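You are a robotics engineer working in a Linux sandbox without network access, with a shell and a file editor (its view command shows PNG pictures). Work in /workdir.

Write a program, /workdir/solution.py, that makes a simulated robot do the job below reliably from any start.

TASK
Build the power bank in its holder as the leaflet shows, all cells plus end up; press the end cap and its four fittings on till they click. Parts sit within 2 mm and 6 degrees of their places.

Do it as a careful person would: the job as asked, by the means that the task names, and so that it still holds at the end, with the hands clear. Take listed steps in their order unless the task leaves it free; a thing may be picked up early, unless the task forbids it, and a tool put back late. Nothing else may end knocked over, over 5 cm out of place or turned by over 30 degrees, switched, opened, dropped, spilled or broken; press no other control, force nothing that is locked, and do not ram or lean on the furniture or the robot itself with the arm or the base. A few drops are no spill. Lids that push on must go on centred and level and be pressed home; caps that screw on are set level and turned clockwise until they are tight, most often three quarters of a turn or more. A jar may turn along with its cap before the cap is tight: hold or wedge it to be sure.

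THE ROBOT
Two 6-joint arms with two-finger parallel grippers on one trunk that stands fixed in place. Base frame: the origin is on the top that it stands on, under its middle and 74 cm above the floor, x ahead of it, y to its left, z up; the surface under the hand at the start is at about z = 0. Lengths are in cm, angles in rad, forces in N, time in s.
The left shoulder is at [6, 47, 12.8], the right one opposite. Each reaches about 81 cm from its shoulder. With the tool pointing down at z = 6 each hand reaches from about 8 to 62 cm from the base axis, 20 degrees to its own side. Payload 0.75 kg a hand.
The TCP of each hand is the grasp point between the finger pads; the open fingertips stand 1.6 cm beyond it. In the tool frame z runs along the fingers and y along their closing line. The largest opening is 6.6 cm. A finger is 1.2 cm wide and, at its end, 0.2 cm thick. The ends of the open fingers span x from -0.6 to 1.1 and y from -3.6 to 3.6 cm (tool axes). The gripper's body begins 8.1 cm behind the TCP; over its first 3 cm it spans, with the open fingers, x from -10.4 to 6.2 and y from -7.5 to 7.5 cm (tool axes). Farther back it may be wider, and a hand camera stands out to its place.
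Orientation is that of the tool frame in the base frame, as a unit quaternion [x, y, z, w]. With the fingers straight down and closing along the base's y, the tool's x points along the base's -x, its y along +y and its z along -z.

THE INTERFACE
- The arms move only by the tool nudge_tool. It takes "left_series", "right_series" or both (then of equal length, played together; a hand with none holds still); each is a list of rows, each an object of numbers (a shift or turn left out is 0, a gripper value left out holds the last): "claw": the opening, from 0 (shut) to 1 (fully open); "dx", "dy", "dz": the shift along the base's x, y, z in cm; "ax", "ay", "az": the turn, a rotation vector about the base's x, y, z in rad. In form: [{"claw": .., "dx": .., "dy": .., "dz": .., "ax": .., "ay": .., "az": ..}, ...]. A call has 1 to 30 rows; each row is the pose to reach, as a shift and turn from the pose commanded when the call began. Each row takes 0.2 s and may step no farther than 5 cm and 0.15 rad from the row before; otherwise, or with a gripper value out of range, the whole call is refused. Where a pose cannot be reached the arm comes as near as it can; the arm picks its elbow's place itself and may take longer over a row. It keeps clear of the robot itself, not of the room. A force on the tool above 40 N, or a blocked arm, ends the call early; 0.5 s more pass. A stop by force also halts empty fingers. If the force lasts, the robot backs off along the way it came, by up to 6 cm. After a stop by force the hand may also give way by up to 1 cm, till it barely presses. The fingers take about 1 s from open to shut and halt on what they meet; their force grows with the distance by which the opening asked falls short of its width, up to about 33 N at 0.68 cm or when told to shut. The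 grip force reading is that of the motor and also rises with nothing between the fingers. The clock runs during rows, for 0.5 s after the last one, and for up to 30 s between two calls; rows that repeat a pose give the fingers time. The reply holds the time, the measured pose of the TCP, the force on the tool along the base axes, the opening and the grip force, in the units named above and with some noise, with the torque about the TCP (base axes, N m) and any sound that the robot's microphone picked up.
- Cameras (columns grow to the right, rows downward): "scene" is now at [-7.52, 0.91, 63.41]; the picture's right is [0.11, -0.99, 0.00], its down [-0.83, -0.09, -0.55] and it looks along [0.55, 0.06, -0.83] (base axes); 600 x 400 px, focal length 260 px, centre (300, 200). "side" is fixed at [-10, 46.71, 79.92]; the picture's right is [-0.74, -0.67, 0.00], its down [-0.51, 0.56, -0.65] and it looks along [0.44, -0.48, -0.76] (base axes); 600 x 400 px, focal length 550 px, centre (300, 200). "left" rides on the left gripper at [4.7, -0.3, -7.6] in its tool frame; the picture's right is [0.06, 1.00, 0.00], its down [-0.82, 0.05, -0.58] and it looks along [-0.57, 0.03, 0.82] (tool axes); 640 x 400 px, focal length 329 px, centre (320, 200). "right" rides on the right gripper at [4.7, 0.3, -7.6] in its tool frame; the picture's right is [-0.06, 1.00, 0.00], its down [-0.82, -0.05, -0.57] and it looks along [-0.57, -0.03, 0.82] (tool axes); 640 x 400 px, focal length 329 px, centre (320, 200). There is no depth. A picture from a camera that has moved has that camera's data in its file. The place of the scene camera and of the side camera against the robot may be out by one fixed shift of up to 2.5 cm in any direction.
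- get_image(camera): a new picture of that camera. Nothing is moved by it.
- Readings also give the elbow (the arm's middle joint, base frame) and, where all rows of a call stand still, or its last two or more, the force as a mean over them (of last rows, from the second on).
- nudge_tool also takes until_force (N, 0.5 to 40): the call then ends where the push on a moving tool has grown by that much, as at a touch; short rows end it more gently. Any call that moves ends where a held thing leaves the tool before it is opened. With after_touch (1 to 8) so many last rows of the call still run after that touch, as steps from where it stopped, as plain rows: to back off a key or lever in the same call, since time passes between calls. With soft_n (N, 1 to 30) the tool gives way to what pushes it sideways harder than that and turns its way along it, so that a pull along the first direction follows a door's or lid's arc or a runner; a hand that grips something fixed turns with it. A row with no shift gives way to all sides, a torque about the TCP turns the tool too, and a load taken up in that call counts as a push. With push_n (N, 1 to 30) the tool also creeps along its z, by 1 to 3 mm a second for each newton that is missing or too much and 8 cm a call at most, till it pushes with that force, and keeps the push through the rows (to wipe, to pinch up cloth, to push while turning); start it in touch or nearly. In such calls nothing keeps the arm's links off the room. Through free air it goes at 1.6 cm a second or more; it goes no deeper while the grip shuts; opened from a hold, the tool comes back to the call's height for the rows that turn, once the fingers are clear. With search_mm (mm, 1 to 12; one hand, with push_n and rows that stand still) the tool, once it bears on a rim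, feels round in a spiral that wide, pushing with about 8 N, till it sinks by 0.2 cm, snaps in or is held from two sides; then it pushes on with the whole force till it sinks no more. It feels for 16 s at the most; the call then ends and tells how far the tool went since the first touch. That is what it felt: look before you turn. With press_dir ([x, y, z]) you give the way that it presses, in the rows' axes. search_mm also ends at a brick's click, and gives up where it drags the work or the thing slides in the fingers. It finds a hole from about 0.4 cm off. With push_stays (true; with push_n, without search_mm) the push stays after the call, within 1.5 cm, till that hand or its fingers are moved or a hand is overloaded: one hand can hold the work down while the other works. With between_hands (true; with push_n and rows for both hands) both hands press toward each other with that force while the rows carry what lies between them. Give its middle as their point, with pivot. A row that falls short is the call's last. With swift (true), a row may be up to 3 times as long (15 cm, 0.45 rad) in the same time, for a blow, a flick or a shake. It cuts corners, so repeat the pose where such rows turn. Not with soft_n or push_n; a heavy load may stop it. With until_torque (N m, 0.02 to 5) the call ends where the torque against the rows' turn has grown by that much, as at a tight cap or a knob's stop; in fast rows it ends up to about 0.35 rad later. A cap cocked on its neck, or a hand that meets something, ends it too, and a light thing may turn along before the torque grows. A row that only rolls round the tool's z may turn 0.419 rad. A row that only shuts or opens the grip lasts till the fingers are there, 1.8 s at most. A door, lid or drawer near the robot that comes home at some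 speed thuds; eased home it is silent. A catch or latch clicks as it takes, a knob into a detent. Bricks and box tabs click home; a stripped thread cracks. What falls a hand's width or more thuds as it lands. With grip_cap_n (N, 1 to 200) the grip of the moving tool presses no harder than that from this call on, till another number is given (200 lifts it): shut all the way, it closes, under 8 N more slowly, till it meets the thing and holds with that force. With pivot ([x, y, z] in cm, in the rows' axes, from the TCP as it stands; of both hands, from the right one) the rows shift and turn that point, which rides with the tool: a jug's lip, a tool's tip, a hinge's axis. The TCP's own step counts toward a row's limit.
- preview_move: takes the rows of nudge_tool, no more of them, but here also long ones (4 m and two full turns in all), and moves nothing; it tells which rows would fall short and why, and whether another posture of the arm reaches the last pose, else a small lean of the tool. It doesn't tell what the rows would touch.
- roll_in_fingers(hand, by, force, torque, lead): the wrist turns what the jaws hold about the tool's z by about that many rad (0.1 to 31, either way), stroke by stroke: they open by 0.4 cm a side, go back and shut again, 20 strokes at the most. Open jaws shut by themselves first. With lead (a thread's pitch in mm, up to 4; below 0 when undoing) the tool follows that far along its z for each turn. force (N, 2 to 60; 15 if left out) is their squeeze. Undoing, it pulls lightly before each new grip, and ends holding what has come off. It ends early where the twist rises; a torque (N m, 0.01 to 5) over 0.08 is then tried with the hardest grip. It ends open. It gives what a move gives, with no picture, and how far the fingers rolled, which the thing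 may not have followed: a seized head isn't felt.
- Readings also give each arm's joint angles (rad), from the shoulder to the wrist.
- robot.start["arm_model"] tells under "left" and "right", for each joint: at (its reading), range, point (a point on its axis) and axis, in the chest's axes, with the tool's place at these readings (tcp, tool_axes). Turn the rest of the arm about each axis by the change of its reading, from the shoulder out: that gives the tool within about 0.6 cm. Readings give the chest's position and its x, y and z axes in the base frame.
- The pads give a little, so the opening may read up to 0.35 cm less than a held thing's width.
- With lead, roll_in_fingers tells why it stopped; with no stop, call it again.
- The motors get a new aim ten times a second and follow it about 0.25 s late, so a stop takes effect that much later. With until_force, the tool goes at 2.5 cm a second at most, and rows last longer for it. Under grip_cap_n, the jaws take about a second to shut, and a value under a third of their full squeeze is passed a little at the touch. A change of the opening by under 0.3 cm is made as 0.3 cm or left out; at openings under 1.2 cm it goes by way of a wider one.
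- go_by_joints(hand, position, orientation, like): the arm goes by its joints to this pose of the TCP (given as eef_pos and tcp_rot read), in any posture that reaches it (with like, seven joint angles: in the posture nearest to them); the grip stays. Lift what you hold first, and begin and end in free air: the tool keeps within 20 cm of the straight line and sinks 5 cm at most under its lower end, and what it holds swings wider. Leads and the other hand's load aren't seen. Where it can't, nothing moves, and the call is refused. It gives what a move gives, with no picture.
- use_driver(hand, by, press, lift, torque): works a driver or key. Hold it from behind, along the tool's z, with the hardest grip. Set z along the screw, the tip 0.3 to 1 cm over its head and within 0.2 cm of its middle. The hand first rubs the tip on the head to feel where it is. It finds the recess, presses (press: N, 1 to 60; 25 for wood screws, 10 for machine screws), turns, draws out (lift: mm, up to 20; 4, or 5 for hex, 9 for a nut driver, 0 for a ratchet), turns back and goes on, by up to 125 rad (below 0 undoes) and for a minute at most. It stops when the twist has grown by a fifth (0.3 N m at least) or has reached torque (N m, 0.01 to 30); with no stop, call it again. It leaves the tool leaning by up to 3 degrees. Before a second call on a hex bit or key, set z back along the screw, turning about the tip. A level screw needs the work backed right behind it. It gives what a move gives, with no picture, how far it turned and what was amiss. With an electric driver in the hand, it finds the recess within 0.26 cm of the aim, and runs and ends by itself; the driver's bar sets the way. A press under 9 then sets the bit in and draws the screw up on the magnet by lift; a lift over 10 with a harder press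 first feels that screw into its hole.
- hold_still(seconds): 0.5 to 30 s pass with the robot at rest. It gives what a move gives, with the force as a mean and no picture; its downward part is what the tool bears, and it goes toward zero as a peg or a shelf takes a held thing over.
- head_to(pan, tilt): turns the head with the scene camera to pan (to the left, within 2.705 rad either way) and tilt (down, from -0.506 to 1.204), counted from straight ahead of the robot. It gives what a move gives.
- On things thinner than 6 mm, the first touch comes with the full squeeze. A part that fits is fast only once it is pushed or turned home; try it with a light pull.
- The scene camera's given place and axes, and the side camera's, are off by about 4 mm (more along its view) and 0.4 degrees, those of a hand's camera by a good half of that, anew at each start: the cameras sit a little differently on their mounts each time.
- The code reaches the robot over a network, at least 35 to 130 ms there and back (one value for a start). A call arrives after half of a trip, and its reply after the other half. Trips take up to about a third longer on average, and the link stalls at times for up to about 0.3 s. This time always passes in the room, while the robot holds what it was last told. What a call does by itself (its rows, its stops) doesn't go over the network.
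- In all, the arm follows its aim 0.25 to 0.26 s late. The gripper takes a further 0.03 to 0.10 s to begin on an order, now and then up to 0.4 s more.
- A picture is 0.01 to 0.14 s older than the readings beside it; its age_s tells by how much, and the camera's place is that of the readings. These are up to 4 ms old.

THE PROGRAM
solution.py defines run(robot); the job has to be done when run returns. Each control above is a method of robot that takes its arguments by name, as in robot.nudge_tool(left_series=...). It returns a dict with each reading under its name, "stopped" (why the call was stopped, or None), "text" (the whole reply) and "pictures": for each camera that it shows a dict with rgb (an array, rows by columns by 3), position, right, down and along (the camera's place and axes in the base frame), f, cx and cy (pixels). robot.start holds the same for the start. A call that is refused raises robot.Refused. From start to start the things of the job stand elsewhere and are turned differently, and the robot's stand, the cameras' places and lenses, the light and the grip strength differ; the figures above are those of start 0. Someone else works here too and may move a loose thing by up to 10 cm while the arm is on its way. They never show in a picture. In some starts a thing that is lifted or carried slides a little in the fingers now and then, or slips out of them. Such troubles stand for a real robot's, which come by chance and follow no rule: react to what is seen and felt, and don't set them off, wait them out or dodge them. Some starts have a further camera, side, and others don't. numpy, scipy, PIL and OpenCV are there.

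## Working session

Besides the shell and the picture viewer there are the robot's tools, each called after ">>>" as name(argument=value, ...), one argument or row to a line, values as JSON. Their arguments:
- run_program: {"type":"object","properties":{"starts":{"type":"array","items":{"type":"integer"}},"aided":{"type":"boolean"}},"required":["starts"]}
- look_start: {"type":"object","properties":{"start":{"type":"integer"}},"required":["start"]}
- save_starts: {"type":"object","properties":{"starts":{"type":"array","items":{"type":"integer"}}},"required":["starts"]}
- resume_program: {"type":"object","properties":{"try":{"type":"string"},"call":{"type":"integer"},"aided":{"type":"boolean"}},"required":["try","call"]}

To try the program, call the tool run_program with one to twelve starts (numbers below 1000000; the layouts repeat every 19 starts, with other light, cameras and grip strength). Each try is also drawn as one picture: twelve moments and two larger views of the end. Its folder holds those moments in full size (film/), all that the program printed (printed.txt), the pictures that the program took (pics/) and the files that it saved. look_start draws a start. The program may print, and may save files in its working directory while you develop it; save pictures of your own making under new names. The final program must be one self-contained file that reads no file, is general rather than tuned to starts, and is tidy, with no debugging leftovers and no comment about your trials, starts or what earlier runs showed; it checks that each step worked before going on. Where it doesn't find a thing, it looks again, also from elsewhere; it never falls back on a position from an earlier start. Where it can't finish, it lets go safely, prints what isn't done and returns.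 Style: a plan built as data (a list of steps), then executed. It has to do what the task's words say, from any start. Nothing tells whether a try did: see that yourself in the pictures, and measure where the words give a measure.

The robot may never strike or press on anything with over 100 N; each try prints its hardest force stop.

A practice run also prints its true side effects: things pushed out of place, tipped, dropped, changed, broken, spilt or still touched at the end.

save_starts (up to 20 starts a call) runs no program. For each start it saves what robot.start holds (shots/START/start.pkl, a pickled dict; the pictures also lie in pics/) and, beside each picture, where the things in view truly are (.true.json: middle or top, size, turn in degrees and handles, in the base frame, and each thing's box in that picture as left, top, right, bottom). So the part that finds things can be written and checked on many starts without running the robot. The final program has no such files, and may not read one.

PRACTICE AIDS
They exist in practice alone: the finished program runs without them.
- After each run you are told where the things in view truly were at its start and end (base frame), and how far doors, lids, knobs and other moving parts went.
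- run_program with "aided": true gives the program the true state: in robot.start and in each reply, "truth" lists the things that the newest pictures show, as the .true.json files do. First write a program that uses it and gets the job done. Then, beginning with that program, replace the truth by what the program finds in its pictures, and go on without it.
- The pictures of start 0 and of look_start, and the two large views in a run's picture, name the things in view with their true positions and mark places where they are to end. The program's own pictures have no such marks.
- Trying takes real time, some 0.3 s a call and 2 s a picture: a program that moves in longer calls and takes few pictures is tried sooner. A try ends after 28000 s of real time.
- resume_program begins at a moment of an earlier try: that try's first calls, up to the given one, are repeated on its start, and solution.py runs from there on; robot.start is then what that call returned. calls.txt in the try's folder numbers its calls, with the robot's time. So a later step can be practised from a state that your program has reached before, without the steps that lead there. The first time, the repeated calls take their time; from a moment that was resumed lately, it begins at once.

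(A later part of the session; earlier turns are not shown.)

>>> run_program(
  starts=[57,58,59,61,62,63,65,67],
)

```text
start 57: the program ran to its end; ended at 638 s after 493 calls; force stops 0; side effects: none; picture: runs/027_start57/film.png
truly, at the start (base frame, cm): purple cell middle [17.3, 20.2, 0.9], turned 93.0 degrees; purple cell middle [6.2, 8.7, 3.3], turned -2.0 degrees; purple cell middle [22.1, 12.0, 3.6], turned 53.0 degrees; purple cell middle [53.1, 27.0, 0.9], turned -90.0 degrees; purple cell middle [32.0, 16.0, 3.9], turned -90.0 degrees; purple cell middle [32.0, 11.8, 3.9], turned -90.0 degrees; orange cell spacer middle [33.1, 31.6, 1.0], turned -105.0 degrees; contact strip middle [45.8, 23.5, 1.1], turned -92.0 degrees; green charge board middle [39.8, 7.5, 1.4], turned -88.0 degrees; charge gauge middle [45.8, 7.5, 1.3], turned -90.0 degrees; blue aluminium sleeve middle [42.8, -7.0, 3.8], turned -66.0 degrees; white end cap middle [37.8, -21.5, 1.5], turned -90.0 degrees; rubber port cover middle [20.4, 4.5, 0.9], turned -1.0 degrees; rubber port cover middle [17.5, -0.7, 0.6], turned -4.0 degrees; red power button middle [27.9, -20.4, 0.9], turned -126.0 degrees; yellow torch lens middle [23.5, -3.5, 0.9], turned -32.0 degrees
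truly, at the end (base frame, cm): purple cell middle [30.4, 1.5, 4.7], turned -122.0 degrees; purple cell middle [30.3, -6.7, 4.7], turned 36.0 degrees; purple cell middle [30.4, -0.6, 4.7], turned 30.0 degrees; purple cell middle [53.1, 27.0, 0.9], turned -90.0 degrees; purple cell middle [30.3, -4.6, 4.7], turned -113.0 degrees; purple cell middle [30.3, -2.6, 4.7], turned -112.0 degrees; orange cell spacer middle [33.1, 31.6, 1.0], turned -105.0 degrees; contact strip middle [45.8, 23.5, 1.1], turned -92.0 degrees; green charge board middle [39.8, 7.5, 1.4], turned -88.0 degrees; charge gauge middle [45.8, 7.5, 1.3], turned -90.0 degrees; blue aluminium sleeve middle [42.8, -7.0, 3.8], turned -66.0 degrees; white end cap middle [37.8, -21.5, 1.5], turned -90.0 degrees; rubber port cover middle [20.4, 4.5, 0.9], turned -1.0 degrees; rubber port cover middle [17.5, -0.7, 0.6], turned -4.0 degrees; red power button middle [27.9, -20.4, 0.9], turned -126.0 degrees; yellow torch lens middle [23.5, -3.5, 0.9], turned -32.0 degrees
the right arm has no free way; trying again
the right arm has no free way; trying again
there is no way to grip the cell; trying again
there is no way to grip the cell; trying again
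there is no way to grip the cell; trying again
there is no way to grip the cell; trying again
there is no way to grip the cell; trying again
there is no way to grip the cell; trying again
there is no way to grip the cell; trying again
there is no way to grip the cell; trying again
Stopped: too many tries have failed.  Not done: cell, spacer, contact strip, board, gauge, sleeve, end cap, red button, yellow lens, port cover, port cover.

start 58: the program ran to its end; ended at 1555 s after 1380 calls; force stops 0; side effects: none; picture: runs/027_start58/film.png
truly, at the start (base frame, cm): purple cell middle [14.9, 21.8, 3.3], turned 129.0 degrees; purple cell middle [18.1, 19.8, 0.9], turned 99.0 degrees; purple cell middle [26.6, 16.8, 3.9], turned -90.0 degrees; purple cell middle [43.8, 41.5, 0.9], turned -4.0 degrees; purple cell middle [32.0, 21.0, 3.9], turned -90.0 degrees; purple cell middle [32.0, 16.8, 3.9], turned -90.0 degrees; orange cell spacer middle [33.5, 37.1, 1.0], turned -36.0 degrees; contact strip middle [45.8, 28.5, 1.1], turned -92.0 degrees; green charge board middle [39.8, 12.5, 1.4], turned -88.0 degrees; charge gauge middle [45.8, 12.5, 1.3], turned -90.0 degrees; blue aluminium sleeve middle [44.6, -12.7, 3.8], turned -115.0 degrees; white end cap middle [37.8, -16.5, 1.5], turned -90.0 degrees; rubber port cover middle [22.0, -9.3, 0.9], turned -102.0 degrees; rubber port cover middle [26.3, -17.3, 0.9], turned 107.0 degrees; red power button middle [20.8, -17.8, 0.6], turned -90.0 degrees; red phone middle [35.1, -61.0, 6.7], turned -90.0 degrees
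truly, at the end (base frame, cm): purple cell middle [30.3, 4.4, 4.7], turned 164.0 degrees; purple cell middle [30.3, 6.4, 4.7], turned 115.0 degrees; purple cell middle [30.3, -1.7, 4.7], turned -114.0 degrees; purple cell middle [30.3, 8.5, 4.7], turned -157.0 degrees; purple cell middle [30.3, 2.4, 4.7], turned -114.0 degrees; purple cell middle [30.3, 0.3, 4.7], turned -116.0 degrees; orange cell spacer middle [30.3, 3.4, 8.0], turned -90.0 degrees; contact strip middle [30.3, 3.4, 8.3], turned -90.0 degrees; green charge board middle [30.3, 3.4, 8.9], turned -90.0 degrees; charge gauge middle [30.3, 2.5, 8.9], turned -90.0 degrees; blue aluminium sleeve middle [30.3, 3.4, 6.0], turned -90.0 degrees; white end cap middle [30.3, 3.4, 9.9], turned -90.0 degrees; rubber port cover middle [30.3, 7.8, 10.5], turned -90.0 degrees; rubber port cover middle [30.3, 5.4, 10.5], turned -89.0 degrees; red power button middle [30.3, 0.1, 10.5], turned -57.0 degrees; yellow torch lens middle [30.3, -1.6, 10.5], turned -162.0 degrees
the red button is not where it was; trying again
the red button is not where it was; trying again
the port cover has slipped in the fingers; trying again
the port cover has slipped in the fingers; trying again
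The power bank is built.

start 59: the program ran to its end; ended at 1144 s after 978 calls; force stops 0; side effects: none; picture: runs/027_start59/film.png
truly, at the start (base frame, cm): purple cell middle [26.6, 20.2, 3.9], turned -90.0 degrees; purple cell middle [18.2, 15.3, 0.9], turned 89.0 degrees; purple cell middle [19.5, 6.9, 3.3], turned 161.0 degrees; purple cell middle [49.2, 21.9, 3.6], turned -107.0 degrees; purple cell middle [32.0, 16.0, 3.9], turned -90.0 degrees; purple cell middle [32.0, 11.8, 3.9], turned -90.0 degrees; orange cell spacer middle [25.2, 25.6, 1.0], turned 8.0 degrees; contact strip middle [45.8, 23.5, 1.1], turned -92.0 degrees; green charge board middle [39.8, 7.5, 1.4], turned -88.0 degrees; charge gauge middle [45.8, 7.5, 1.3], turned -90.0 degrees; blue aluminium sleeve middle [44.0, -9.6, 3.8], turned -89.0 degrees; white end cap middle [37.8, -21.5, 1.5], turned -90.0 degrees; rubber port cover middle [13.9, -23.9, 0.6], turned 63.0 degrees; rubber port cover middle [26.2, -19.2, 0.9], turned -81.0 degrees; power bank base middle [30.3, -1.5, 2.3], turned -90.0 degrees; steel bank holder middle [30.3, -1.5, 1.3], turned -90.0 degrees
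truly, at the end (base frame, cm): purple cell middle [30.3, -4.7, 4.7], turned -113.0 degrees; purple cell middle [30.3, 3.5, 4.7], turned -134.0 degrees; purple cell middle [30.3, -6.7, 4.7], turned 168.0 degrees; purple cell middle [30.3, 1.5, 4.7], turned -160.0 degrees; purple cell middle [30.3, -2.6, 4.7], turned -114.0 degrees; purple cell middle [30.3, -0.6, 4.7], turned -117.0 degrees; orange cell spacer middle [30.3, -1.6, 8.0], turned -89.0 degrees; contact strip middle [30.3, -1.6, 8.3], turned -89.0 degrees; green charge board middle [30.3, -1.6, 8.9], turned -89.0 degrees; charge gauge middle [30.3, -2.4, 8.9], turned -89.0 degrees; blue aluminium sleeve middle [30.3, -1.6, 6.0], turned -89.0 degrees; white end cap middle [30.3, -1.6, 9.9], turned -89.0 degrees; rubber port cover middle [30.2, 0.4, 10.5], turned 92.0 degrees; rubber port cover middle [30.2, 2.8, 10.5], turned -89.0 degrees; red power button middle [30.3, -4.9, 10.5], turned -148.0 degrees; red phone middle [35.1, -66.0, 6.7], turned -90.0 degrees
The power bank is built.

start 61: the program ran to its end; ended at 1333 s after 1058 calls; force stops 0; side effects: none; picture: runs/027_start61/film.png
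truly, at the start (base frame, cm): purple cell middle [6.0, 10.8, 3.3], turned 93.0 degrees; purple cell middle [8.8, 4.3, 3.3], turned 76.0 degrees; purple cell middle [9.6, 8.2, 3.3], turned 6.0 degrees; purple cell middle [16.8, 26.5, 3.6], turned 51.0 degrees; purple cell middle [22.0, 16.0, 3.9], turned -90.0 degrees; purple cell middle [22.0, 11.8, 3.9], turned -90.0 degrees; orange cell spacer middle [29.0, 33.3, 0.9], turned -4.0 degrees; contact strip middle [35.8, 23.5, 1.1], turned -92.0 degrees; green charge board middle [29.8, 7.5, 1.4], turned -88.0 degrees; charge gauge middle [35.8, 7.5, 1.3], turned -90.0 degrees; blue aluminium sleeve middle [32.9, -16.8, 3.8], turned 88.0 degrees; white end cap middle [27.8, -21.5, 1.5], turned -90.0 degrees; rubber port cover middle [7.4, -14.7, 0.6], turned 136.0 degrees; rubber port cover middle [12.1, -21.8, 0.9], turned 138.0 degrees; red power button middle [12.1, 0.2, 0.9], turned -130.0 degrees; yellow torch lens middle [4.3, -23.3, 0.6], turned 2.0 degrees
truly, at the end (base frame, cm): purple cell middle [20.3, -4.6, 4.7], turned 100.0 degrees; purple cell middle [20.3, 1.5, 4.7], turned 24.0 degrees; purple cell middle [20.3, -6.7, 4.7], turned -17.0 degrees; purple cell middle [20.3, 3.6, 4.7], turned 118.0 degrees; purple cell middle [20.3, -2.6, 4.7], turned -112.0 degrees; purple cell middle [20.3, -0.5, 4.7], turned -112.0 degrees; orange cell spacer middle [20.3, -1.6, 8.0], turned -90.0 degrees; contact strip middle [20.3, -1.6, 8.3], turned -90.0 degrees; green charge board middle [20.3, -1.6, 8.9], turned -90.0 degrees; charge gauge middle [20.3, -2.4, 8.9], turned -90.0 degrees; blue aluminium sleeve middle [20.3, -1.5, 6.0], turned 90.0 degrees; white end cap middle [20.3, -1.5, 9.9], turned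 -89.0 degrees; rubber port cover middle [20.2, 2.9, 10.5], turned 91.0 degrees; rubber port cover middle [20.3, 0.5, 10.5], turned 92.0 degrees; red power button middle [20.3, -4.8, 10.5], turned -33.0 degrees; yellow torch lens middle [20.4, -6.5, 10.5], turned -19.0 degrees
The power bank is built.

start 62: the program ran to its end; ended at 705 s after 555 calls; force stops 0; side effects: none; picture: runs/027_start62/film.png
truly, at the start (base frame, cm): purple cell middle [6.3, 10.3, 3.3], turned 25.0 degrees; purple cell middle [7.3, 15.6, 0.9], turned 89.0 degrees; purple cell middle [8.5, -10.2, 0.9], turned -87.0 degrees; purple cell middle [17.4, 27.2, 3.6], turned 91.0 degrees; purple cell middle [22.0, 16.0, 3.9], turned -90.0 degrees; purple cell middle [22.0, 11.8, 3.9], turned -90.0 degrees; orange cell spacer middle [39.5, 25.2, 1.0], turned 90.0 degrees; contact strip middle [35.8, 23.5, 1.1], turned -92.0 degrees; green charge board middle [29.8, 7.5, 1.4], turned -88.0 degrees; charge gauge middle [35.8, 7.5, 1.3], turned -90.0 degrees; blue aluminium sleeve middle [35.3, -21.5, 3.8], turned -92.0 degrees; white end cap middle [27.8, -21.5, 1.5], turned -90.0 degrees; rubber port cover middle [12.1, -18.2, 0.9], turned -178.0 degrees; rubber port cover middle [1.4, -18.1, 0.6], turned -102.0 degrees; red power button middle [6.8, 5.6, 0.6], turned -84.0 degrees; yellow torch lens middle [17.1, -25.7, 0.9], turned -104.0 degrees
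truly, at the end (base frame, cm): purple cell middle [20.3, -6.7, 4.7], turned 29.0 degrees; purple cell middle [20.3, 1.5, 4.7], turned 76.0 degrees; purple cell middle [8.5, -10.2, 0.9], turned -87.0 degrees; purple cell middle [20.3, -0.6, 4.7], turned 153.0 degrees; purple cell middle [20.2, -4.6, 4.7], turned -112.0 degrees; purple cell middle [20.3, -2.6, 4.7], turned -113.0 degrees; orange cell spacer middle [39.5, 25.2, 1.0], turned 90.0 degrees; contact strip middle [35.8, 23.5, 1.1], turned -92.0 degrees; green charge board middle [29.8, 7.5, 1.4], turned -88.0 degrees; charge gauge middle [35.8, 7.5, 1.3], turned -90.0 degrees; blue aluminium sleeve middle [35.3, -21.5, 3.8], turned -92.0 degrees; white end cap middle [27.8, -21.5, 1.5], turned -90.0 degrees; rubber port cover middle [12.1, -18.2, 0.9], turned -178.0 degrees; rubber port cover middle [1.4, -18.1, 0.6], turned -102.0 degrees; red power button middle [6.8, 5.6, 0.6], turned -84.0 degrees; yellow torch lens middle [17.1, -25.7, 0.9], turned -104.0 degrees
the cell has slipped in the fingers; trying again
there is no way to grip the cell; trying again
there is no way to grip the cell; trying again
there is no way to grip the cell; trying again
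there is no way to grip the cell; trying again
there is no way to grip the cell; trying again
there is no way to grip the cell; trying again
there is no way to grip the cell; trying again
there is no way to grip the cell; trying again
Stopped: too many tries have failed.  Not done: cell, spacer, contact strip, board, gauge, sleeve, end cap, red button, yellow lens, port cover, port cover.

start 63: the program ran to its end; ended at 1565 s after 1390 calls; force stops 0; side effects: none; picture: runs/027_start63/film.png
truly, at the start (base frame, cm): purple cell middle [22.4, 23.3, 3.6], turned 58.0 degrees; purple cell middle [26.6, 16.0, 3.9], turned -90.0 degrees; purple cell middle [22.5, -10.8, 3.6], turned 40.0 degrees; purple cell middle [47.9, 32.3, 3.6], turned -29.0 degrees; purple cell middle [32.0, 16.0, 3.9], turned -90.0 degrees; purple cell middle [32.0, 11.8, 3.9], turned -90.0 degrees; orange cell spacer middle [35.2, 32.6, 1.0], turned 60.0 degrees; contact strip middle [45.8, 23.5, 1.1], turned -92.0 degrees; green charge board middle [39.8, 7.5, 1.4], turned -88.0 degrees; charge gauge middle [45.8, 7.5, 1.3], turned -90.0 degrees; blue aluminium sleeve middle [45.3, -21.5, 3.8], turned -92.0 degrees; white end cap middle [37.8, -21.5, 1.5], turned -90.0 degrees; rubber port cover middle [14.6, -13.6, 0.6], turned -34.0 degrees; rubber port cover middle [23.3, -24.0, 0.9], turned 2.0 degrees; red power button middle [22.0, -6.8, 0.9], turned -10.0 degrees; yellow torch lens middle [16.1, -23.2, 0.6], turned -148.0 degrees
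truly, at the end (base frame, cm): purple cell middle [30.3, 1.5, 4.7], turned 35.0 degrees; purple cell middle [30.3, 3.6, 4.7], turned -112.0 degrees; purple cell middle [30.3, -6.7, 4.7], turned 46.0 degrees; purple cell middle [30.3, -2.6, 4.7], turned -83.0 degrees; purple cell middle [30.3, -4.6, 4.7], turned -113.0 degrees; purple cell middle [30.3, -0.5, 4.7], turned -113.0 degrees; orange cell spacer middle [30.3, -1.5, 8.0], turned 90.0 degrees; contact strip middle [30.3, -1.5, 8.3], turned -90.0 degrees; green charge board middle [30.3, -1.5, 8.9], turned -89.0 degrees; charge gauge middle [30.3, -2.3, 8.9], turned -89.0 degrees; blue aluminium sleeve middle [30.3, -1.5, 6.0], turned -89.0 degrees; white end cap middle [30.3, -1.5, 9.9], turned -89.0 degrees; rubber port cover middle [30.3, 0.5, 10.5], turned -89.0 degrees; rubber port cover middle [30.2, 2.9, 10.5], turned 91.0 degrees; red power button middle [30.3, -4.8, 10.5], turned 57.0 degrees; yellow torch lens middle [30.4, -6.5, 10.5], turned -141.0 degrees
the port cover does not go in; trying again
the port cover is not where it was; trying again
The power bank is built.

start 65: the program ran to its end; ended at 1396 s after 1129 calls; force stops 1, the hardest at 40 N; side effects: none; picture: runs/027_start65/film.png
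truly, at the start (base frame, cm): purple cell middle [26.6, 20.2, 3.9], turned -90.0 degrees; purple cell middle [17.7, 18.1, 0.9], turned -96.0 degrees; purple cell middle [18.0, 6.2, 0.9], turned -95.0 degrees; purple cell middle [49.1, 23.3, 3.6], turned -112.0 degrees; purple cell middle [32.0, 16.0, 3.9], turned -90.0 degrees; purple cell middle [32.0, 11.8, 3.9], turned -90.0 degrees; orange cell spacer middle [34.9, 30.8, 1.0], turned 39.0 degrees; contact strip middle [45.8, 23.5, 1.1], turned -92.0 degrees; green charge board middle [39.8, 7.5, 1.4], turned -88.0 degrees; charge gauge middle [45.8, 7.5, 1.3], turned -90.0 degrees; blue aluminium sleeve middle [47.0, -7.0, 3.8], turned 100.0 degrees; white end cap middle [37.8, -21.5, 1.5], turned -90.0 degrees; rubber port cover middle [20.8, -7.7, 0.6], turned -30.0 degrees; rubber port cover middle [15.2, -6.8, 0.6], turned 155.0 degrees; yellow torch lens middle [22.2, -22.6, 0.9], turned -64.0 degrees; power bank base middle [30.3, -1.5, 2.3], turned -90.0 degrees
truly, at the end (base frame, cm): purple cell middle [30.3, -2.5, 4.7], turned -114.0 degrees; purple cell middle [30.3, 3.7, 4.7], turned -15.0 degrees; purple cell middle [30.3, 1.6, 4.7], turned -83.0 degrees; purple cell middle [30.3, -0.4, 4.7], turned -166.0 degrees; purple cell middle [30.3, -4.5, 4.7], turned -115.0 degrees; purple cell middle [30.3, -6.6, 4.7], turned -113.0 degrees; orange cell spacer middle [30.3, -1.4, 8.0], turned -90.0 degrees; contact strip middle [30.3, -1.5, 8.3], turned -90.0 degrees; green charge board middle [30.3, -1.5, 8.9], turned -90.0 degrees; charge gauge middle [30.3, -2.3, 8.9], turned -90.0 degrees; blue aluminium sleeve middle [30.2, -1.4, 6.0], turned 90.0 degrees; white end cap middle [30.3, -1.4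, 9.9], turned -90.0 degrees; rubber port cover middle [30.3, 0.6, 10.5], turned -90.0 degrees; rubber port cover middle [30.3, 3.0, 10.5], turned 90.0 degrees; red power button middle [30.3, -4.7, 10.5], turned -86.0 degrees; yellow torch lens middle [30.3, -6.4, 10.5], turned -58.0 degrees
the hand met something; trying again
The power bank is built.

start 67: the program ran to its end; ended at 1279 s after 1060 calls; force stops 0; side effects: none; picture: runs/027_start67/film.png
truly, at the start (base frame, cm): purple cell middle [7.9, 21.4, 0.9], turned 92.0 degrees; purple cell middle [7.9, 18.0, 0.9], turned -93.0 degrees; purple cell middle [5.1, -13.3, 3.3], turned 132.0 degrees; purple cell middle [22.9, 24.9, 3.6], turned -45.0 degrees; purple cell middle [22.0, 16.0, 3.9], turned -90.0 degrees; purple cell middle [22.0, 11.8, 3.9], turned -90.0 degrees; orange cell spacer middle [25.3, 29.2, 1.0], turned -2.0 degrees; contact strip middle [35.8, 23.5, 1.1], turned -92.0 degrees; green charge board middle [29.8, 7.5, 1.4], turned -88.0 degrees; charge gauge middle [35.8, 7.5, 1.3], turned -90.0 degrees; blue aluminium sleeve middle [34.7, -20.8, 3.8], turned -69.0 degrees; white end cap middle [27.8, -21.5, 1.5], turned -90.0 degrees; rubber port cover middle [20.5, -25.6, 0.9], turned -74.0 degrees; rubber port cover middle [16.2, -18.8, 0.9], turned 167.0 degrees; red power button middle [16.8, -12.2, 0.9], turned -10.0 degrees; yellow torch lens middle [10.0, -6.3, 0.6], turned 32.0 degrees
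truly, at the end (base frame, cm): purple cell middle [20.3, 1.5, 4.7], turned 70.0 degrees; purple cell middle [20.3, 3.6, 4.7], turned -17.0 degrees; purple cell middle [20.3, -4.6, 4.7], turned 107.0 degrees; purple cell middle [20.4, -6.7, 4.7], turned -69.0 degrees; purple cell middle [20.3, -2.6, 4.7], turned -113.0 degrees; purple cell middle [20.3, -0.5, 4.7], turned -114.0 degrees; orange cell spacer middle [20.4, -1.6, 8.0], turned -90.0 degrees; contact strip middle [20.4, -1.6, 8.3], turned -90.0 degrees; green charge board middle [20.4, -1.6, 8.9], turned -90.0 degrees; charge gauge middle [20.4, -2.4, 8.9], turned -90.0 degrees; blue aluminium sleeve middle [20.4, -1.6, 6.0], turned -90.0 degrees; white end cap middle [20.3, -1.5, 9.9], turned -90.0 degrees; rubber port cover middle [20.3, 2.9, 10.5], turned -90.0 degrees; rubber port cover middle [20.3, 0.5, 10.5], turned 90.0 degrees; red power button middle [20.3, -4.8, 10.5], turned -6.0 degrees; yellow torch lens middle [20.3, -6.5, 10.5], turned 8.0 degrees
The power bank is built.
```

```bash
cd /workdir && cat src/80_skills.py
```

```text
# ---------------------------------------------------------------- picking and placing

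PAD = np.array([0.42, 0.0, 1.1])
TIPS = Fingers.RIM[1:3]
LOOKS = (-3.5, 2.5, 9.0), (-2.5, -2.0, 6.5)
MISSES = 0.06 * np.array([(0, 0), (0, 0), (0, 0), (1, 0), (-1, 0), (0, 1), (0, -1),
                          (2, 0), (-2, 0), (1, 1.5), (-1, -1.5), (1, -1.5), (-1, 1.5)])


def grasp(tip, heading, lean):
    """The tool's pose in the frame of an upright part that it grips with the fingertips at that height."""
    rot = tool_pose((0, 0, 0), heading, lean)
    tips, pad = apply(rot, TIPS), apply(rot, PAD)
    return pose((-pad[0], -pad[1], tip - tips[:, 2].min())) @ rot


def upright(T):
    """The tool's pose T with its fingers pointing nearly straight down."""
    heading = np.arctan2(-T[0, 1], T[1, 1])
    lean = np.arcsin(T[:2, 2] @ (np.cos(heading), np.sin(heading)))
    return tool_pose(T[:3, 3], heading, np.clip(lean, -6 * DEG, 26 * DEG))


@dataclass
class Move:
    """How a thing is carried: `hold` is the tool's pose in the thing's frame, `turn` the thing's pose in that of
    its goal, `span` its width between the fingers and `gap` how much wider they open."""
    arm: Arm
    thing: Thing
    hold: np.ndarray
    turn: np.ndarray
    span: float
    gap: float = 1.4

    def tool_for(self, goal):
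        return goal @ self.turn @ inv(self.arm.grip)


class Builder(Finder):
    """Carries out the steps.  The more `tries` of a step have failed, the more its choices are left to chance."""

    def __init__(self, robot, wanted):
        super().__init__(robot, wanted)
        self.carried, self.tries, self.chance = None, 0, np.random.default_rng(0)

    def support(self, step):
        return [thing for kind in step.on for thing in self.all(kind) if thing.built]

    def goal(self, step):
        return self.support(step)[0].T @ shift(*step.at)

    def rate(self, move):
        """How good a way to pick the thing up this is; sets the gap of the fingers."""
        arm, T = move.arm, move.thing.T @ move.hold
        q = arm.chain.posture(T)
        if q is None or arm.chain.posture(raised(T, 3.5)) is None:
            return -np.inf
        scores = {}
        for gap in (1.4, 0.7):
            space = room(arm, q, move.span + gap, self.others(move.thing, *self.all(MAT)))
            scores[gap] = min(space, 0.8) * 3 + gap if space > -0.12 else -np.inf
        move.gap = max(scores, key=scores.get)
        comfort = 3 * min(q[2], 0.9) - 0.5 * abs(q[5] + 0.3) - 2 * max(q[4] - 1.9, 0)
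        return scores[move.gap] + comfort + self.chance.normal() * 0.3 * max(self.tries - 1, 0)

    def choose(self, things, goal):
        """The best way to bring one of the things, which all stand upright, to the goal; None if there is none."""
        best, best_score = None, -np.inf
        for thing, arm in product(things, self.arms):
            kind = thing.kind
            tip = max(kind.tip, 0.06) if thing.pos[2] < 0.65 else kind.tip
            away = 0.0 if goal[:3, 0] @ (goal[:3, 3] - arm.chain.shoulder) > 0 else np.pi
            for rank, lean in enumerate(kind.leans):
                at_goal = goal @ grasp(tip, away, lean * DEG)
                q = arm.chain.posture(raised(at_goal, 4.5))
                if q is None or arm.chain.posture(at_goal) is None:
                    continue
                for angle in np.arange(kind.turns or 12) * 2 * np.pi / (kind.turns or 12):
                    move = Move(arm, thing, grasp(tip, away + angle, lean * DEG), spin(EZ, -angle), kind.size[1])
                    score = self.rate(move) - 0.4 * rank + 4 * min(q[2], 0.9)
                    if score > best_score:
                        best, best_score = move, score
        return best

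    def righting_moves(self, thing):
        """The ways to grip a thing such that the wrist can turn it upright, or on its side if it is upside down."""
        kind, up = thing.kind, thing.T[2, :3]
        if kind.turns or abs(up[2]) > 0.95:
            axes = [spin(EZ, angle)[:3, 0] for angle in np.arange(0, 360, 90 if kind.turns else 45) * DEG]
        else:
            axes = [unit(np.cross(EZ, up)) * sign for sign in (1, -1)]
        height = min(kind.tip + 0.4, kind.size[2] - 0.2)
        for axis in axes:
            span = np.abs(axis) @ kind.size if kind.turns else kind.size[0]
            rests = [np.eye(4)] if up[2] > -0.35 else [spin(axis, sign * np.pi / 2) for sign in (1, -1)] * (kind.size[0] < 3)
            if abs(axis @ up) > 0.25 or span > 5:
                continue
            across = thing.T[:3, :3] @ axis
            point = apply(thing.T, (0, 0, kind.size[2] - height if up[2] < -0.35 and kind is CELL else height))
            for rest, lean in product(map(kind.resting, rests), range(-60, 61, 15)):
                hold = inv(thing.T) @ facing(tool_pose((0, 0, 0), np.arctan2(-across[0], across[1]), lean * DEG), point, PAD)
                steepness = [-(T @ hold)[2, 2] for T in (thing.T, rest)]
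                if min(steepness) > 0.45:
                    tips = [apply(T @ hold, TIPS)[:, 2].min() - apply(T, kind.corners)[:, 2].min() for T in (thing.T, rest)]
                    hold = hold @ shift(z=min(0, *[(tip - 0.08) / steep for tip, steep in zip(tips, steepness)]))
                    for arm in self.arms:
                        yield Move(arm, thing, hold, rest, span), min(steepness)

    def spot(self, move):
        """A free place on the bare table where the hand can set the thing down; None if there is none."""
        arm, thing, hold = move.arm, move.thing, move.turn @ move.hold
        points = lattice(np.arange(2, 50, 3.0), np.arange(-39, 46, 3.0), [0], 0)[:, :3]
        points = points[in_work_area(points)]
        radius = np.hypot(*apply(move.turn, thing.kind.corners)[:, :2].T).max()
        for other in self.others(thing):
            points = points[other.distance(points) > radius + {MAT: 1.5, HOLDER: 10}.get(other.kind, 5)]
        reach = np.linalg.norm(points - arm.chain.shoulder * (1, 1, 0), axis=1)
        cost = np.linalg.norm(points - thing.pos, axis=1) + 2 * np.abs(reach - 36)
        for point in points[np.argsort(cost)][:25]:
            outward = arm.bearing(point) - np.arctan2(-hold[0, 1], hold[1, 1])
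            for angle in (0, -45, 45, -90, 90, -135, 135):
                goal = flat(*point, outward + angle * DEG)
                q = arm.chain.posture(goal @ hold)
                if (q is not None and arm.chain.usable(q, 0.2) and arm.chain.posture(raised(goal @ hold, 5)) is not None
                        and room(arm, q, arm.full, self.others(thing), table=False) > 2
                        and room(arm, q, move.span, []) > -0.12):
                    return goal
        return None

    def stand_up(self, thing):
        """Sets the thing down on a free spot, where it can be gripped as it has to be."""
        if thing.kind is CELL and abs(thing.T[2, 2]) < 0.7:
            self.look_at_end(thing)
        rated = [(self.rate(move) + 6 * steepness, move) for move, steepness in self.righting_moves(thing)]
        for score, move in sorted(rated, key=lambda pair: -pair[0])[:12]:
            goal = self.spot(move) if score > -np.inf else None
            if goal is not None:
                self.pick(move)
                return self.set_down(move, goal)
        raise NoWay('there is no way to grip the %s' % thing.kind.name)

    def set_down(self, move, goal):
        arm = move.arm
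        self.travel(arm, raised(move.tool_for(goal), 2.5))
        heights = (1.7, 1.1, 0.6) if self.check_grip(arm, arm.view()) else (2.2,)
        T, foot = move.tool_for(goal), apply(arm.grip @ inv(move.turn), (0, 0, 0))
        self.lower(arm, T, foot, heights, 1.0, 0.3, 0)
        arm.send([(0, 0, self.sink(arm, T, foot, 0, patience=1)[1], 0, 0, 0)])
        move.thing.T = flat(*apply(arm.T, foot)[:2], 0, yaw_of(goal)) @ move.turn
        self.release(move, 1.6)

    @staticmethod
    def lower(arm, T, point, heights, across, along, radius):
        """Comes down in steps to the last height over T, and starts anew until all that lies within `radius` of
        the point is off by less than `across` sideways and `along` in height."""
        for attempt in range(5):
            if attempt:
                arm.follow(arm.line(raised(T, heights[0] + 0.9), 0.6))
                arm.follow(arm.line(raised(T, heights[0] + 0.4), 0.6))
            error = arm.error(T, point)
            for k, height in enumerate(heights):
                askew = max(abs(error[5]) * radius / 0.02, np.linalg.norm(error[3:]) / (0.55 * DEG)) > 1
                error = arm.steer(raised(T, height), point, k == 0 or askew and k < len(heights) - 1, 1 if k < 2 else 0.7)
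            if max((np.hypot(*error[:2]) + radius * abs(error[5])) / across, abs(error[2]) / along) < 1 + 0.2 * attempt:
                return

    @staticmethod
    def sink(arm, T, point, depth, patience=2):
        """Goes down toward T till the point gets no lower.  Returns how high over T it rests, and how far the
        aim has gone on beyond that."""
        error, stalls, owed = arm.error(T, point), 0, 0.0
        height = -error[2]
        while stalls < patience and height > -0.35:
            guided = not stalls and 0.9 < height < depth - 0.6
            stride = 0.5 if guided else 0.2
            askew = guided and height > 2 and np.linalg.norm(error[3:]) > 0.8 * DEG
            error = arm.steer(raised(T, height - stride), point, askew, 0.5)
            height -= stride + error[2]
            stalls, owed = (stalls + 1, owed - error[2]) if -error[2] > 0.7 * stride else (0, max(-error[2], 0))
        return height, owed

    def pick(self, move):
        arm, thing, views = move.arm, move.thing, []
        gone = Trouble('the %s is not where it was' % thing.kind.name, thing)
        for seen_at in LOOKS:
            T = thing.T @ move.hold
            views.append(self.look_at(arm, upright(T), apply(T, PAD), seen_at))
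            if self.locate(views, [thing], (0.5, 0.5, 0.1), (1, 1, 6), slide=25 * (len(views) == 1)) < 0.5:
                raise gone
        if self.settle(views, thing, 0.2) < (0.75 if len(thing.kind.lies) > 2 and not self.tries else 0.5):
            raise gone
        T = thing.T @ move.hold
        self.travel(arm, raised(T, 3.4), move.span + move.gap, rest=0)
        arm.follow(arm.line(raised(T, 2.3), 0.6), rest=1)
        views.append(arm.view())
        self.locate(views, [thing], (0.3, 0.3, 0.06), (0.5, 0.5, 3))
        if Edges(views[-1], thing, self.things).agreement() < 0.4:
            raise gone
        axis = thing.T[:3, 2]
        if thing.kind is CELL and self.read_poles(thing, views) and thing.T[:3, 2] @ axis < 0:
            raise Trouble('the cell is the other way round')
        self.lower(arm, thing.T @ move.hold, PAD, (1.7, 1.0, 0.45, 0), 0.16, 0.05 + 0.04 * thing.kind.size[2], 1.0)
        arm.relax()
        arm.jaws(0)
        if abs(arm.width - move.span + 0.15) > 0.4:
            self.release(move, move.gap)
            raise Trouble('the fingers missed the %s' % thing.kind.name, thing)
        grip = inv(arm.T) @ thing.T
        grip[1, 3] -= apply(grip, apply(move.hold, PAD) * (1, 0, 1))[1]
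        arm.held, arm.grip, arm.settled, self.carried = thing, grip, grip, move
        arm.follow(arm.line(raised(arm.T, 4.0), 0.8), rest=2)
        self.watch_grip(arm)

    def watch_grip(self, arm):
        """A picture, in which the held thing has been measured."""
        view = arm.view()
        if not self.check_grip(arm, view):
            raise Trouble('the %s has slipped in the fingers' % arm.held.kind.name, arm.held)
        return view

    def check_grip(self, arm, view):
        """Measures how the thing sits in the fingers.  One picture tells little about its range, so it is taken to
        sit as before or to have slid mostly downward.  Tells whether the thing was found there."""
        thing, about, camera = arm.held, arm.T @ pose(PAD), view.T
        before, ray = arm.T @ arm.settled, unit(apply(about, (0, 0, 0)) - view.pos)
        unsure = spread(0, 0) + block_diag(np.outer(ray, ray) * (0.4 / thing.kind.size[0]) ** 2, np.zeros((3, 3)))

        def fit(T, cm, deg):
            thing.T, slide = T, Free([thing], T @ inv(before) @ about, spread(cm, (0.4, deg, 0.4)))
            slide.x = log6(inv(about) @ slide.about)
            agreement = refine([(view, thing)], [slide, Free([view], pose(view.pos), unsure)], self.things, (6, 4, 3, 2))[0].agreement()
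            view.T = camera
            return agreement, thing.T, np.linalg.norm(slide.x[:3])

        agreement, T, slid = fit(before, (0.05, 0.02, 0.07), 2.5)
        if slid > 0.08:
            agreement, T, _ = fit(T, (0.08, 0.02, 0.3), 3)
        if agreement < 0.75:
            thing.T = before
            slides = motions(about, np.arange(-1.05, 1.1, 0.15), 0, np.arange(-0.6, 1.7, 0.15), 0, np.arange(-20, 21, 2) * DEG, 0)
            fits = [fit(guess, (0.12, 0.02, 0.4), 5) for guess in best_few(Edges(view, thing, self.things), slides @ before, 2.5, 5)]
            agreement, T, _ = max([(agreement + 0.08, T, 0), *fits], key=lambda found: found[0])
        if agreement < 0.5 or arm.width < 0.3:
            thing.T = before
            return False
        thing.T, arm.grip = T, inv(arm.T) @ T
        if np.linalg.norm(apply(T, thing.outline()) - apply(before, thing.outline()), axis=1).max() > 0.2:
            arm.settled = arm.grip
        return True

    @staticmethod
    def correct_range(arm, lower):
        """Takes the held thing to be that much lower than it was thought, on the same line of sight."""
        ray = arm.held.middle - apply(arm.T, arm.mount[:3, 3])
        arm.held.T = pose(ray * lower / -ray[2]) @ arm.held.T
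        arm.grip = arm.settled = inv(arm.T) @ arm.held.T

    def aim(self, move, step):
        """Measures the held thing against its place from both sides and from right above.  Returns the tool's goal."""
        arm, support, views = move.arm, self.support(step), []
        top = max(t.pos[2] + t.kind.size[2] for t in self.things if t.built)
        clear = max(top - self.goal(step)[2, 3] + 1.2, step.depth + 2.0)
        aside = 3.2 + 0.025 * step.kind.size[0] * step.kind.size[2]

        def measure():
            self.track(views, self.watch_grip(arm), support, (0.1, 0.1, 0.04), (0.05, 0.05, 0.4))

        for back, side in ((4.0, aside), (2.0, -aside)):
            T = move.tool_for(self.goal(step))
            options = [raised(pose(unit(T[:3, 0] * (1, 1, 0)) * (back + more) + T[:3, 1] * side * part) @ T, clear)
                       for more, part in ((0, 1), (2, 1), (2, 0.6))]
            T = next((T for T in options if self.fits(arm, T, arm.width, load=apply(arm.grip, arm.held.outline())) > 0.8), None)
            if T is not None:
                self.travel(arm, T)
                measure()
        T = move.tool_for(self.goal(step) @ shift(x=step.beside))
        self.travel(arm, raised(T, clear), rest=0)
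        arm.follow(arm.line(raised(T, step.depth + 2.0), 0.7), rest=1)
        measure()
        if not views:
            raise Trouble('the place for the %s cannot be seen' % step.kind.name)
        return move.tool_for(self.goal(step))

    def insert(self, move, step):
        """Brings the held thing down to its seat, again and again if it lands on the rim."""
        arm, kind = move.arm, step.kind
        for miss in MISSES:
            T = pose(self.goal(step)[:3, :2] @ miss) @ self.aim(move, step)
            foot, arm.clicked = arm.grip[:3, 3], False
            self.lower(arm, raised(T, step.depth), foot, (1.4, 1.0, 0.7, 0.45, 0.2), 0.06, 0.25, kind.size[0] / 2 * (kind.turns > 0))
            height, owed = self.sink(arm, T, foot, step.depth)
            seated = arm.clicked or height < min(0.6 * step.depth, 2.5 * step.play)
            if step.click and seated:
                arm.press()
            arm.send([(0, 0, owed, 0, 0, 0)])
            if seated:
                return
            if kind.size[0] < 3 and abs(height - step.depth) < 0.5:
                self.correct_range(arm, 0.7 * (height - step.depth + 0.03))
            arm.follow(arm.line(raised(T, step.depth + 2.2), 0.6))
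        raise Trouble('the %s does not go in' % kind.name)

    def push_home(self, move, step):
        """Presses with the fingertips on top of a part that sits in its place."""
        arm, size = move.arm, step.kind.size
        heading = np.arctan2(-move.hold[0, 1], move.hold[1, 1])
        T = move.thing.T @ grasp(size[2] - 0.1, heading, 0)
        if arm.chain.posture(raised(T, 2.5)) is None:
            T = move.thing.T @ grasp(size[2] - 0.1, heading, np.arccos(-move.hold[2, 2]))
        self.travel(arm, raised(T, 2.5), max(size[1] - 1.2, 0))
        self.lower(arm, T, PAD, (1.6, 1.1, 0.6), 0.12, 0.25, 0)
        owed = self.sink(arm, T, PAD, 0)[1]
        arm.press()
        arm.send([(0, 0, owed, 0, 0, 0)])
        arm.follow(arm.line(raised(T, 3.0), 0.8))

    @staticmethod
    def release(move, gap):
        arm = move.arm
        arm.held = None
        arm.jaws(move.span + gap)
        arm.follow(arm.line(raised(arm.T, 3.0), 0.8))

    def inspect(self, move, step):
        """Looks whether the thing sits at its place."""
        arm, thing, T, views = move.arm, move.thing, self.goal(step) @ move.turn @ move.hold, []
        thing.T, support = self.goal(step) @ move.turn, self.support(step)
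        for seen_at in LOOKS:
            view = self.look_at(arm, T, apply(T, PAD), seen_at)
            self.track(views, view, [thing, *support], 0.1, (0.05, 0.05, 0.4))
            agreement = self.locate(views or [view], [thing], 0.2, 3)
        self.locate(views or [view], support, 0.05, (0.05, 0.05, 0.3))
        goal = self.goal(step) @ move.turn
        off = np.linalg.norm(thing.middle - apply(goal, (0, 0, thing.kind.size[2] / 2)))
        right = agreement > 0.55 and off < step.play and np.linalg.norm(gap6(goal, thing.T)[3:]) < 3.5 * DEG
        if not (right or step.click and arm.clicked):
            raise Trouble('the %s does not sit right' % thing.kind.name, None if agreement > 0.55 else thing)
        thing.T = goal

    def fetch(self, step):
        """Picks up a part for the step, after standing one up if need be."""
        loose = [thing for thing in self.all(step.kind) if not thing.built]
        for _ in range(4):
            move = self.choose([thing for thing in loose if tilt_of(thing.T) < 0.3], self.goal(step))
            if move:
                self.pick(move)
                return move
            for thing in sorted(loose, key=lambda thing: -thing.T[2, 2]):
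                with suppress(NoWay):
                    self.stand_up(thing)
                    break
        raise Trouble('there is no way to grip the %s' % step.kind.name)

    def empty_hands(self):
        """Puts down whatever is still in the fingers."""
        for arm in self.arms:
            if arm.held and arm.width > 0.3:
                arm.follow(arm.line(raised(arm.T, 3.0), 0.8))
                goal = self.spot(self.carried)
                if goal is None:
                    raise Trouble('there is no room to put the %s down' % arm.held.kind.name)
                self.set_down(self.carried, goal)
            arm.held = None

    def do(self, step):
        """Carries out one step of the plan, and tries again when it goes wrong.  Tells whether a click that was
        due has been heard."""
        place = None
        for self.tries in range(8):
            try:
                self.search(place)
                move = self.fetch(step)
                self.insert(move, step)
                self.release(move, 0.8)
                self.inspect(move, step)
                for _ in range(3):
                    if step.click and not move.arm.clicked:
                        self.push_home(move, step)
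                        self.inspect(move, step)
                move.thing.T, move.thing.built = self.goal(step), True
                return move.arm.clicked or not step.click
            except Trouble as trouble:
                print('%s; trying again' % trouble)
                lost = trouble.lost or next((arm.held for arm in self.arms if arm.held and arm.width <= 0.3), None)
                self.empty_hands()
                place = np.r_[lost.middle[:2], 1.0] if lost else None
                self.things = self.others(lost)
        raise Trouble('too many tries have failed')
```

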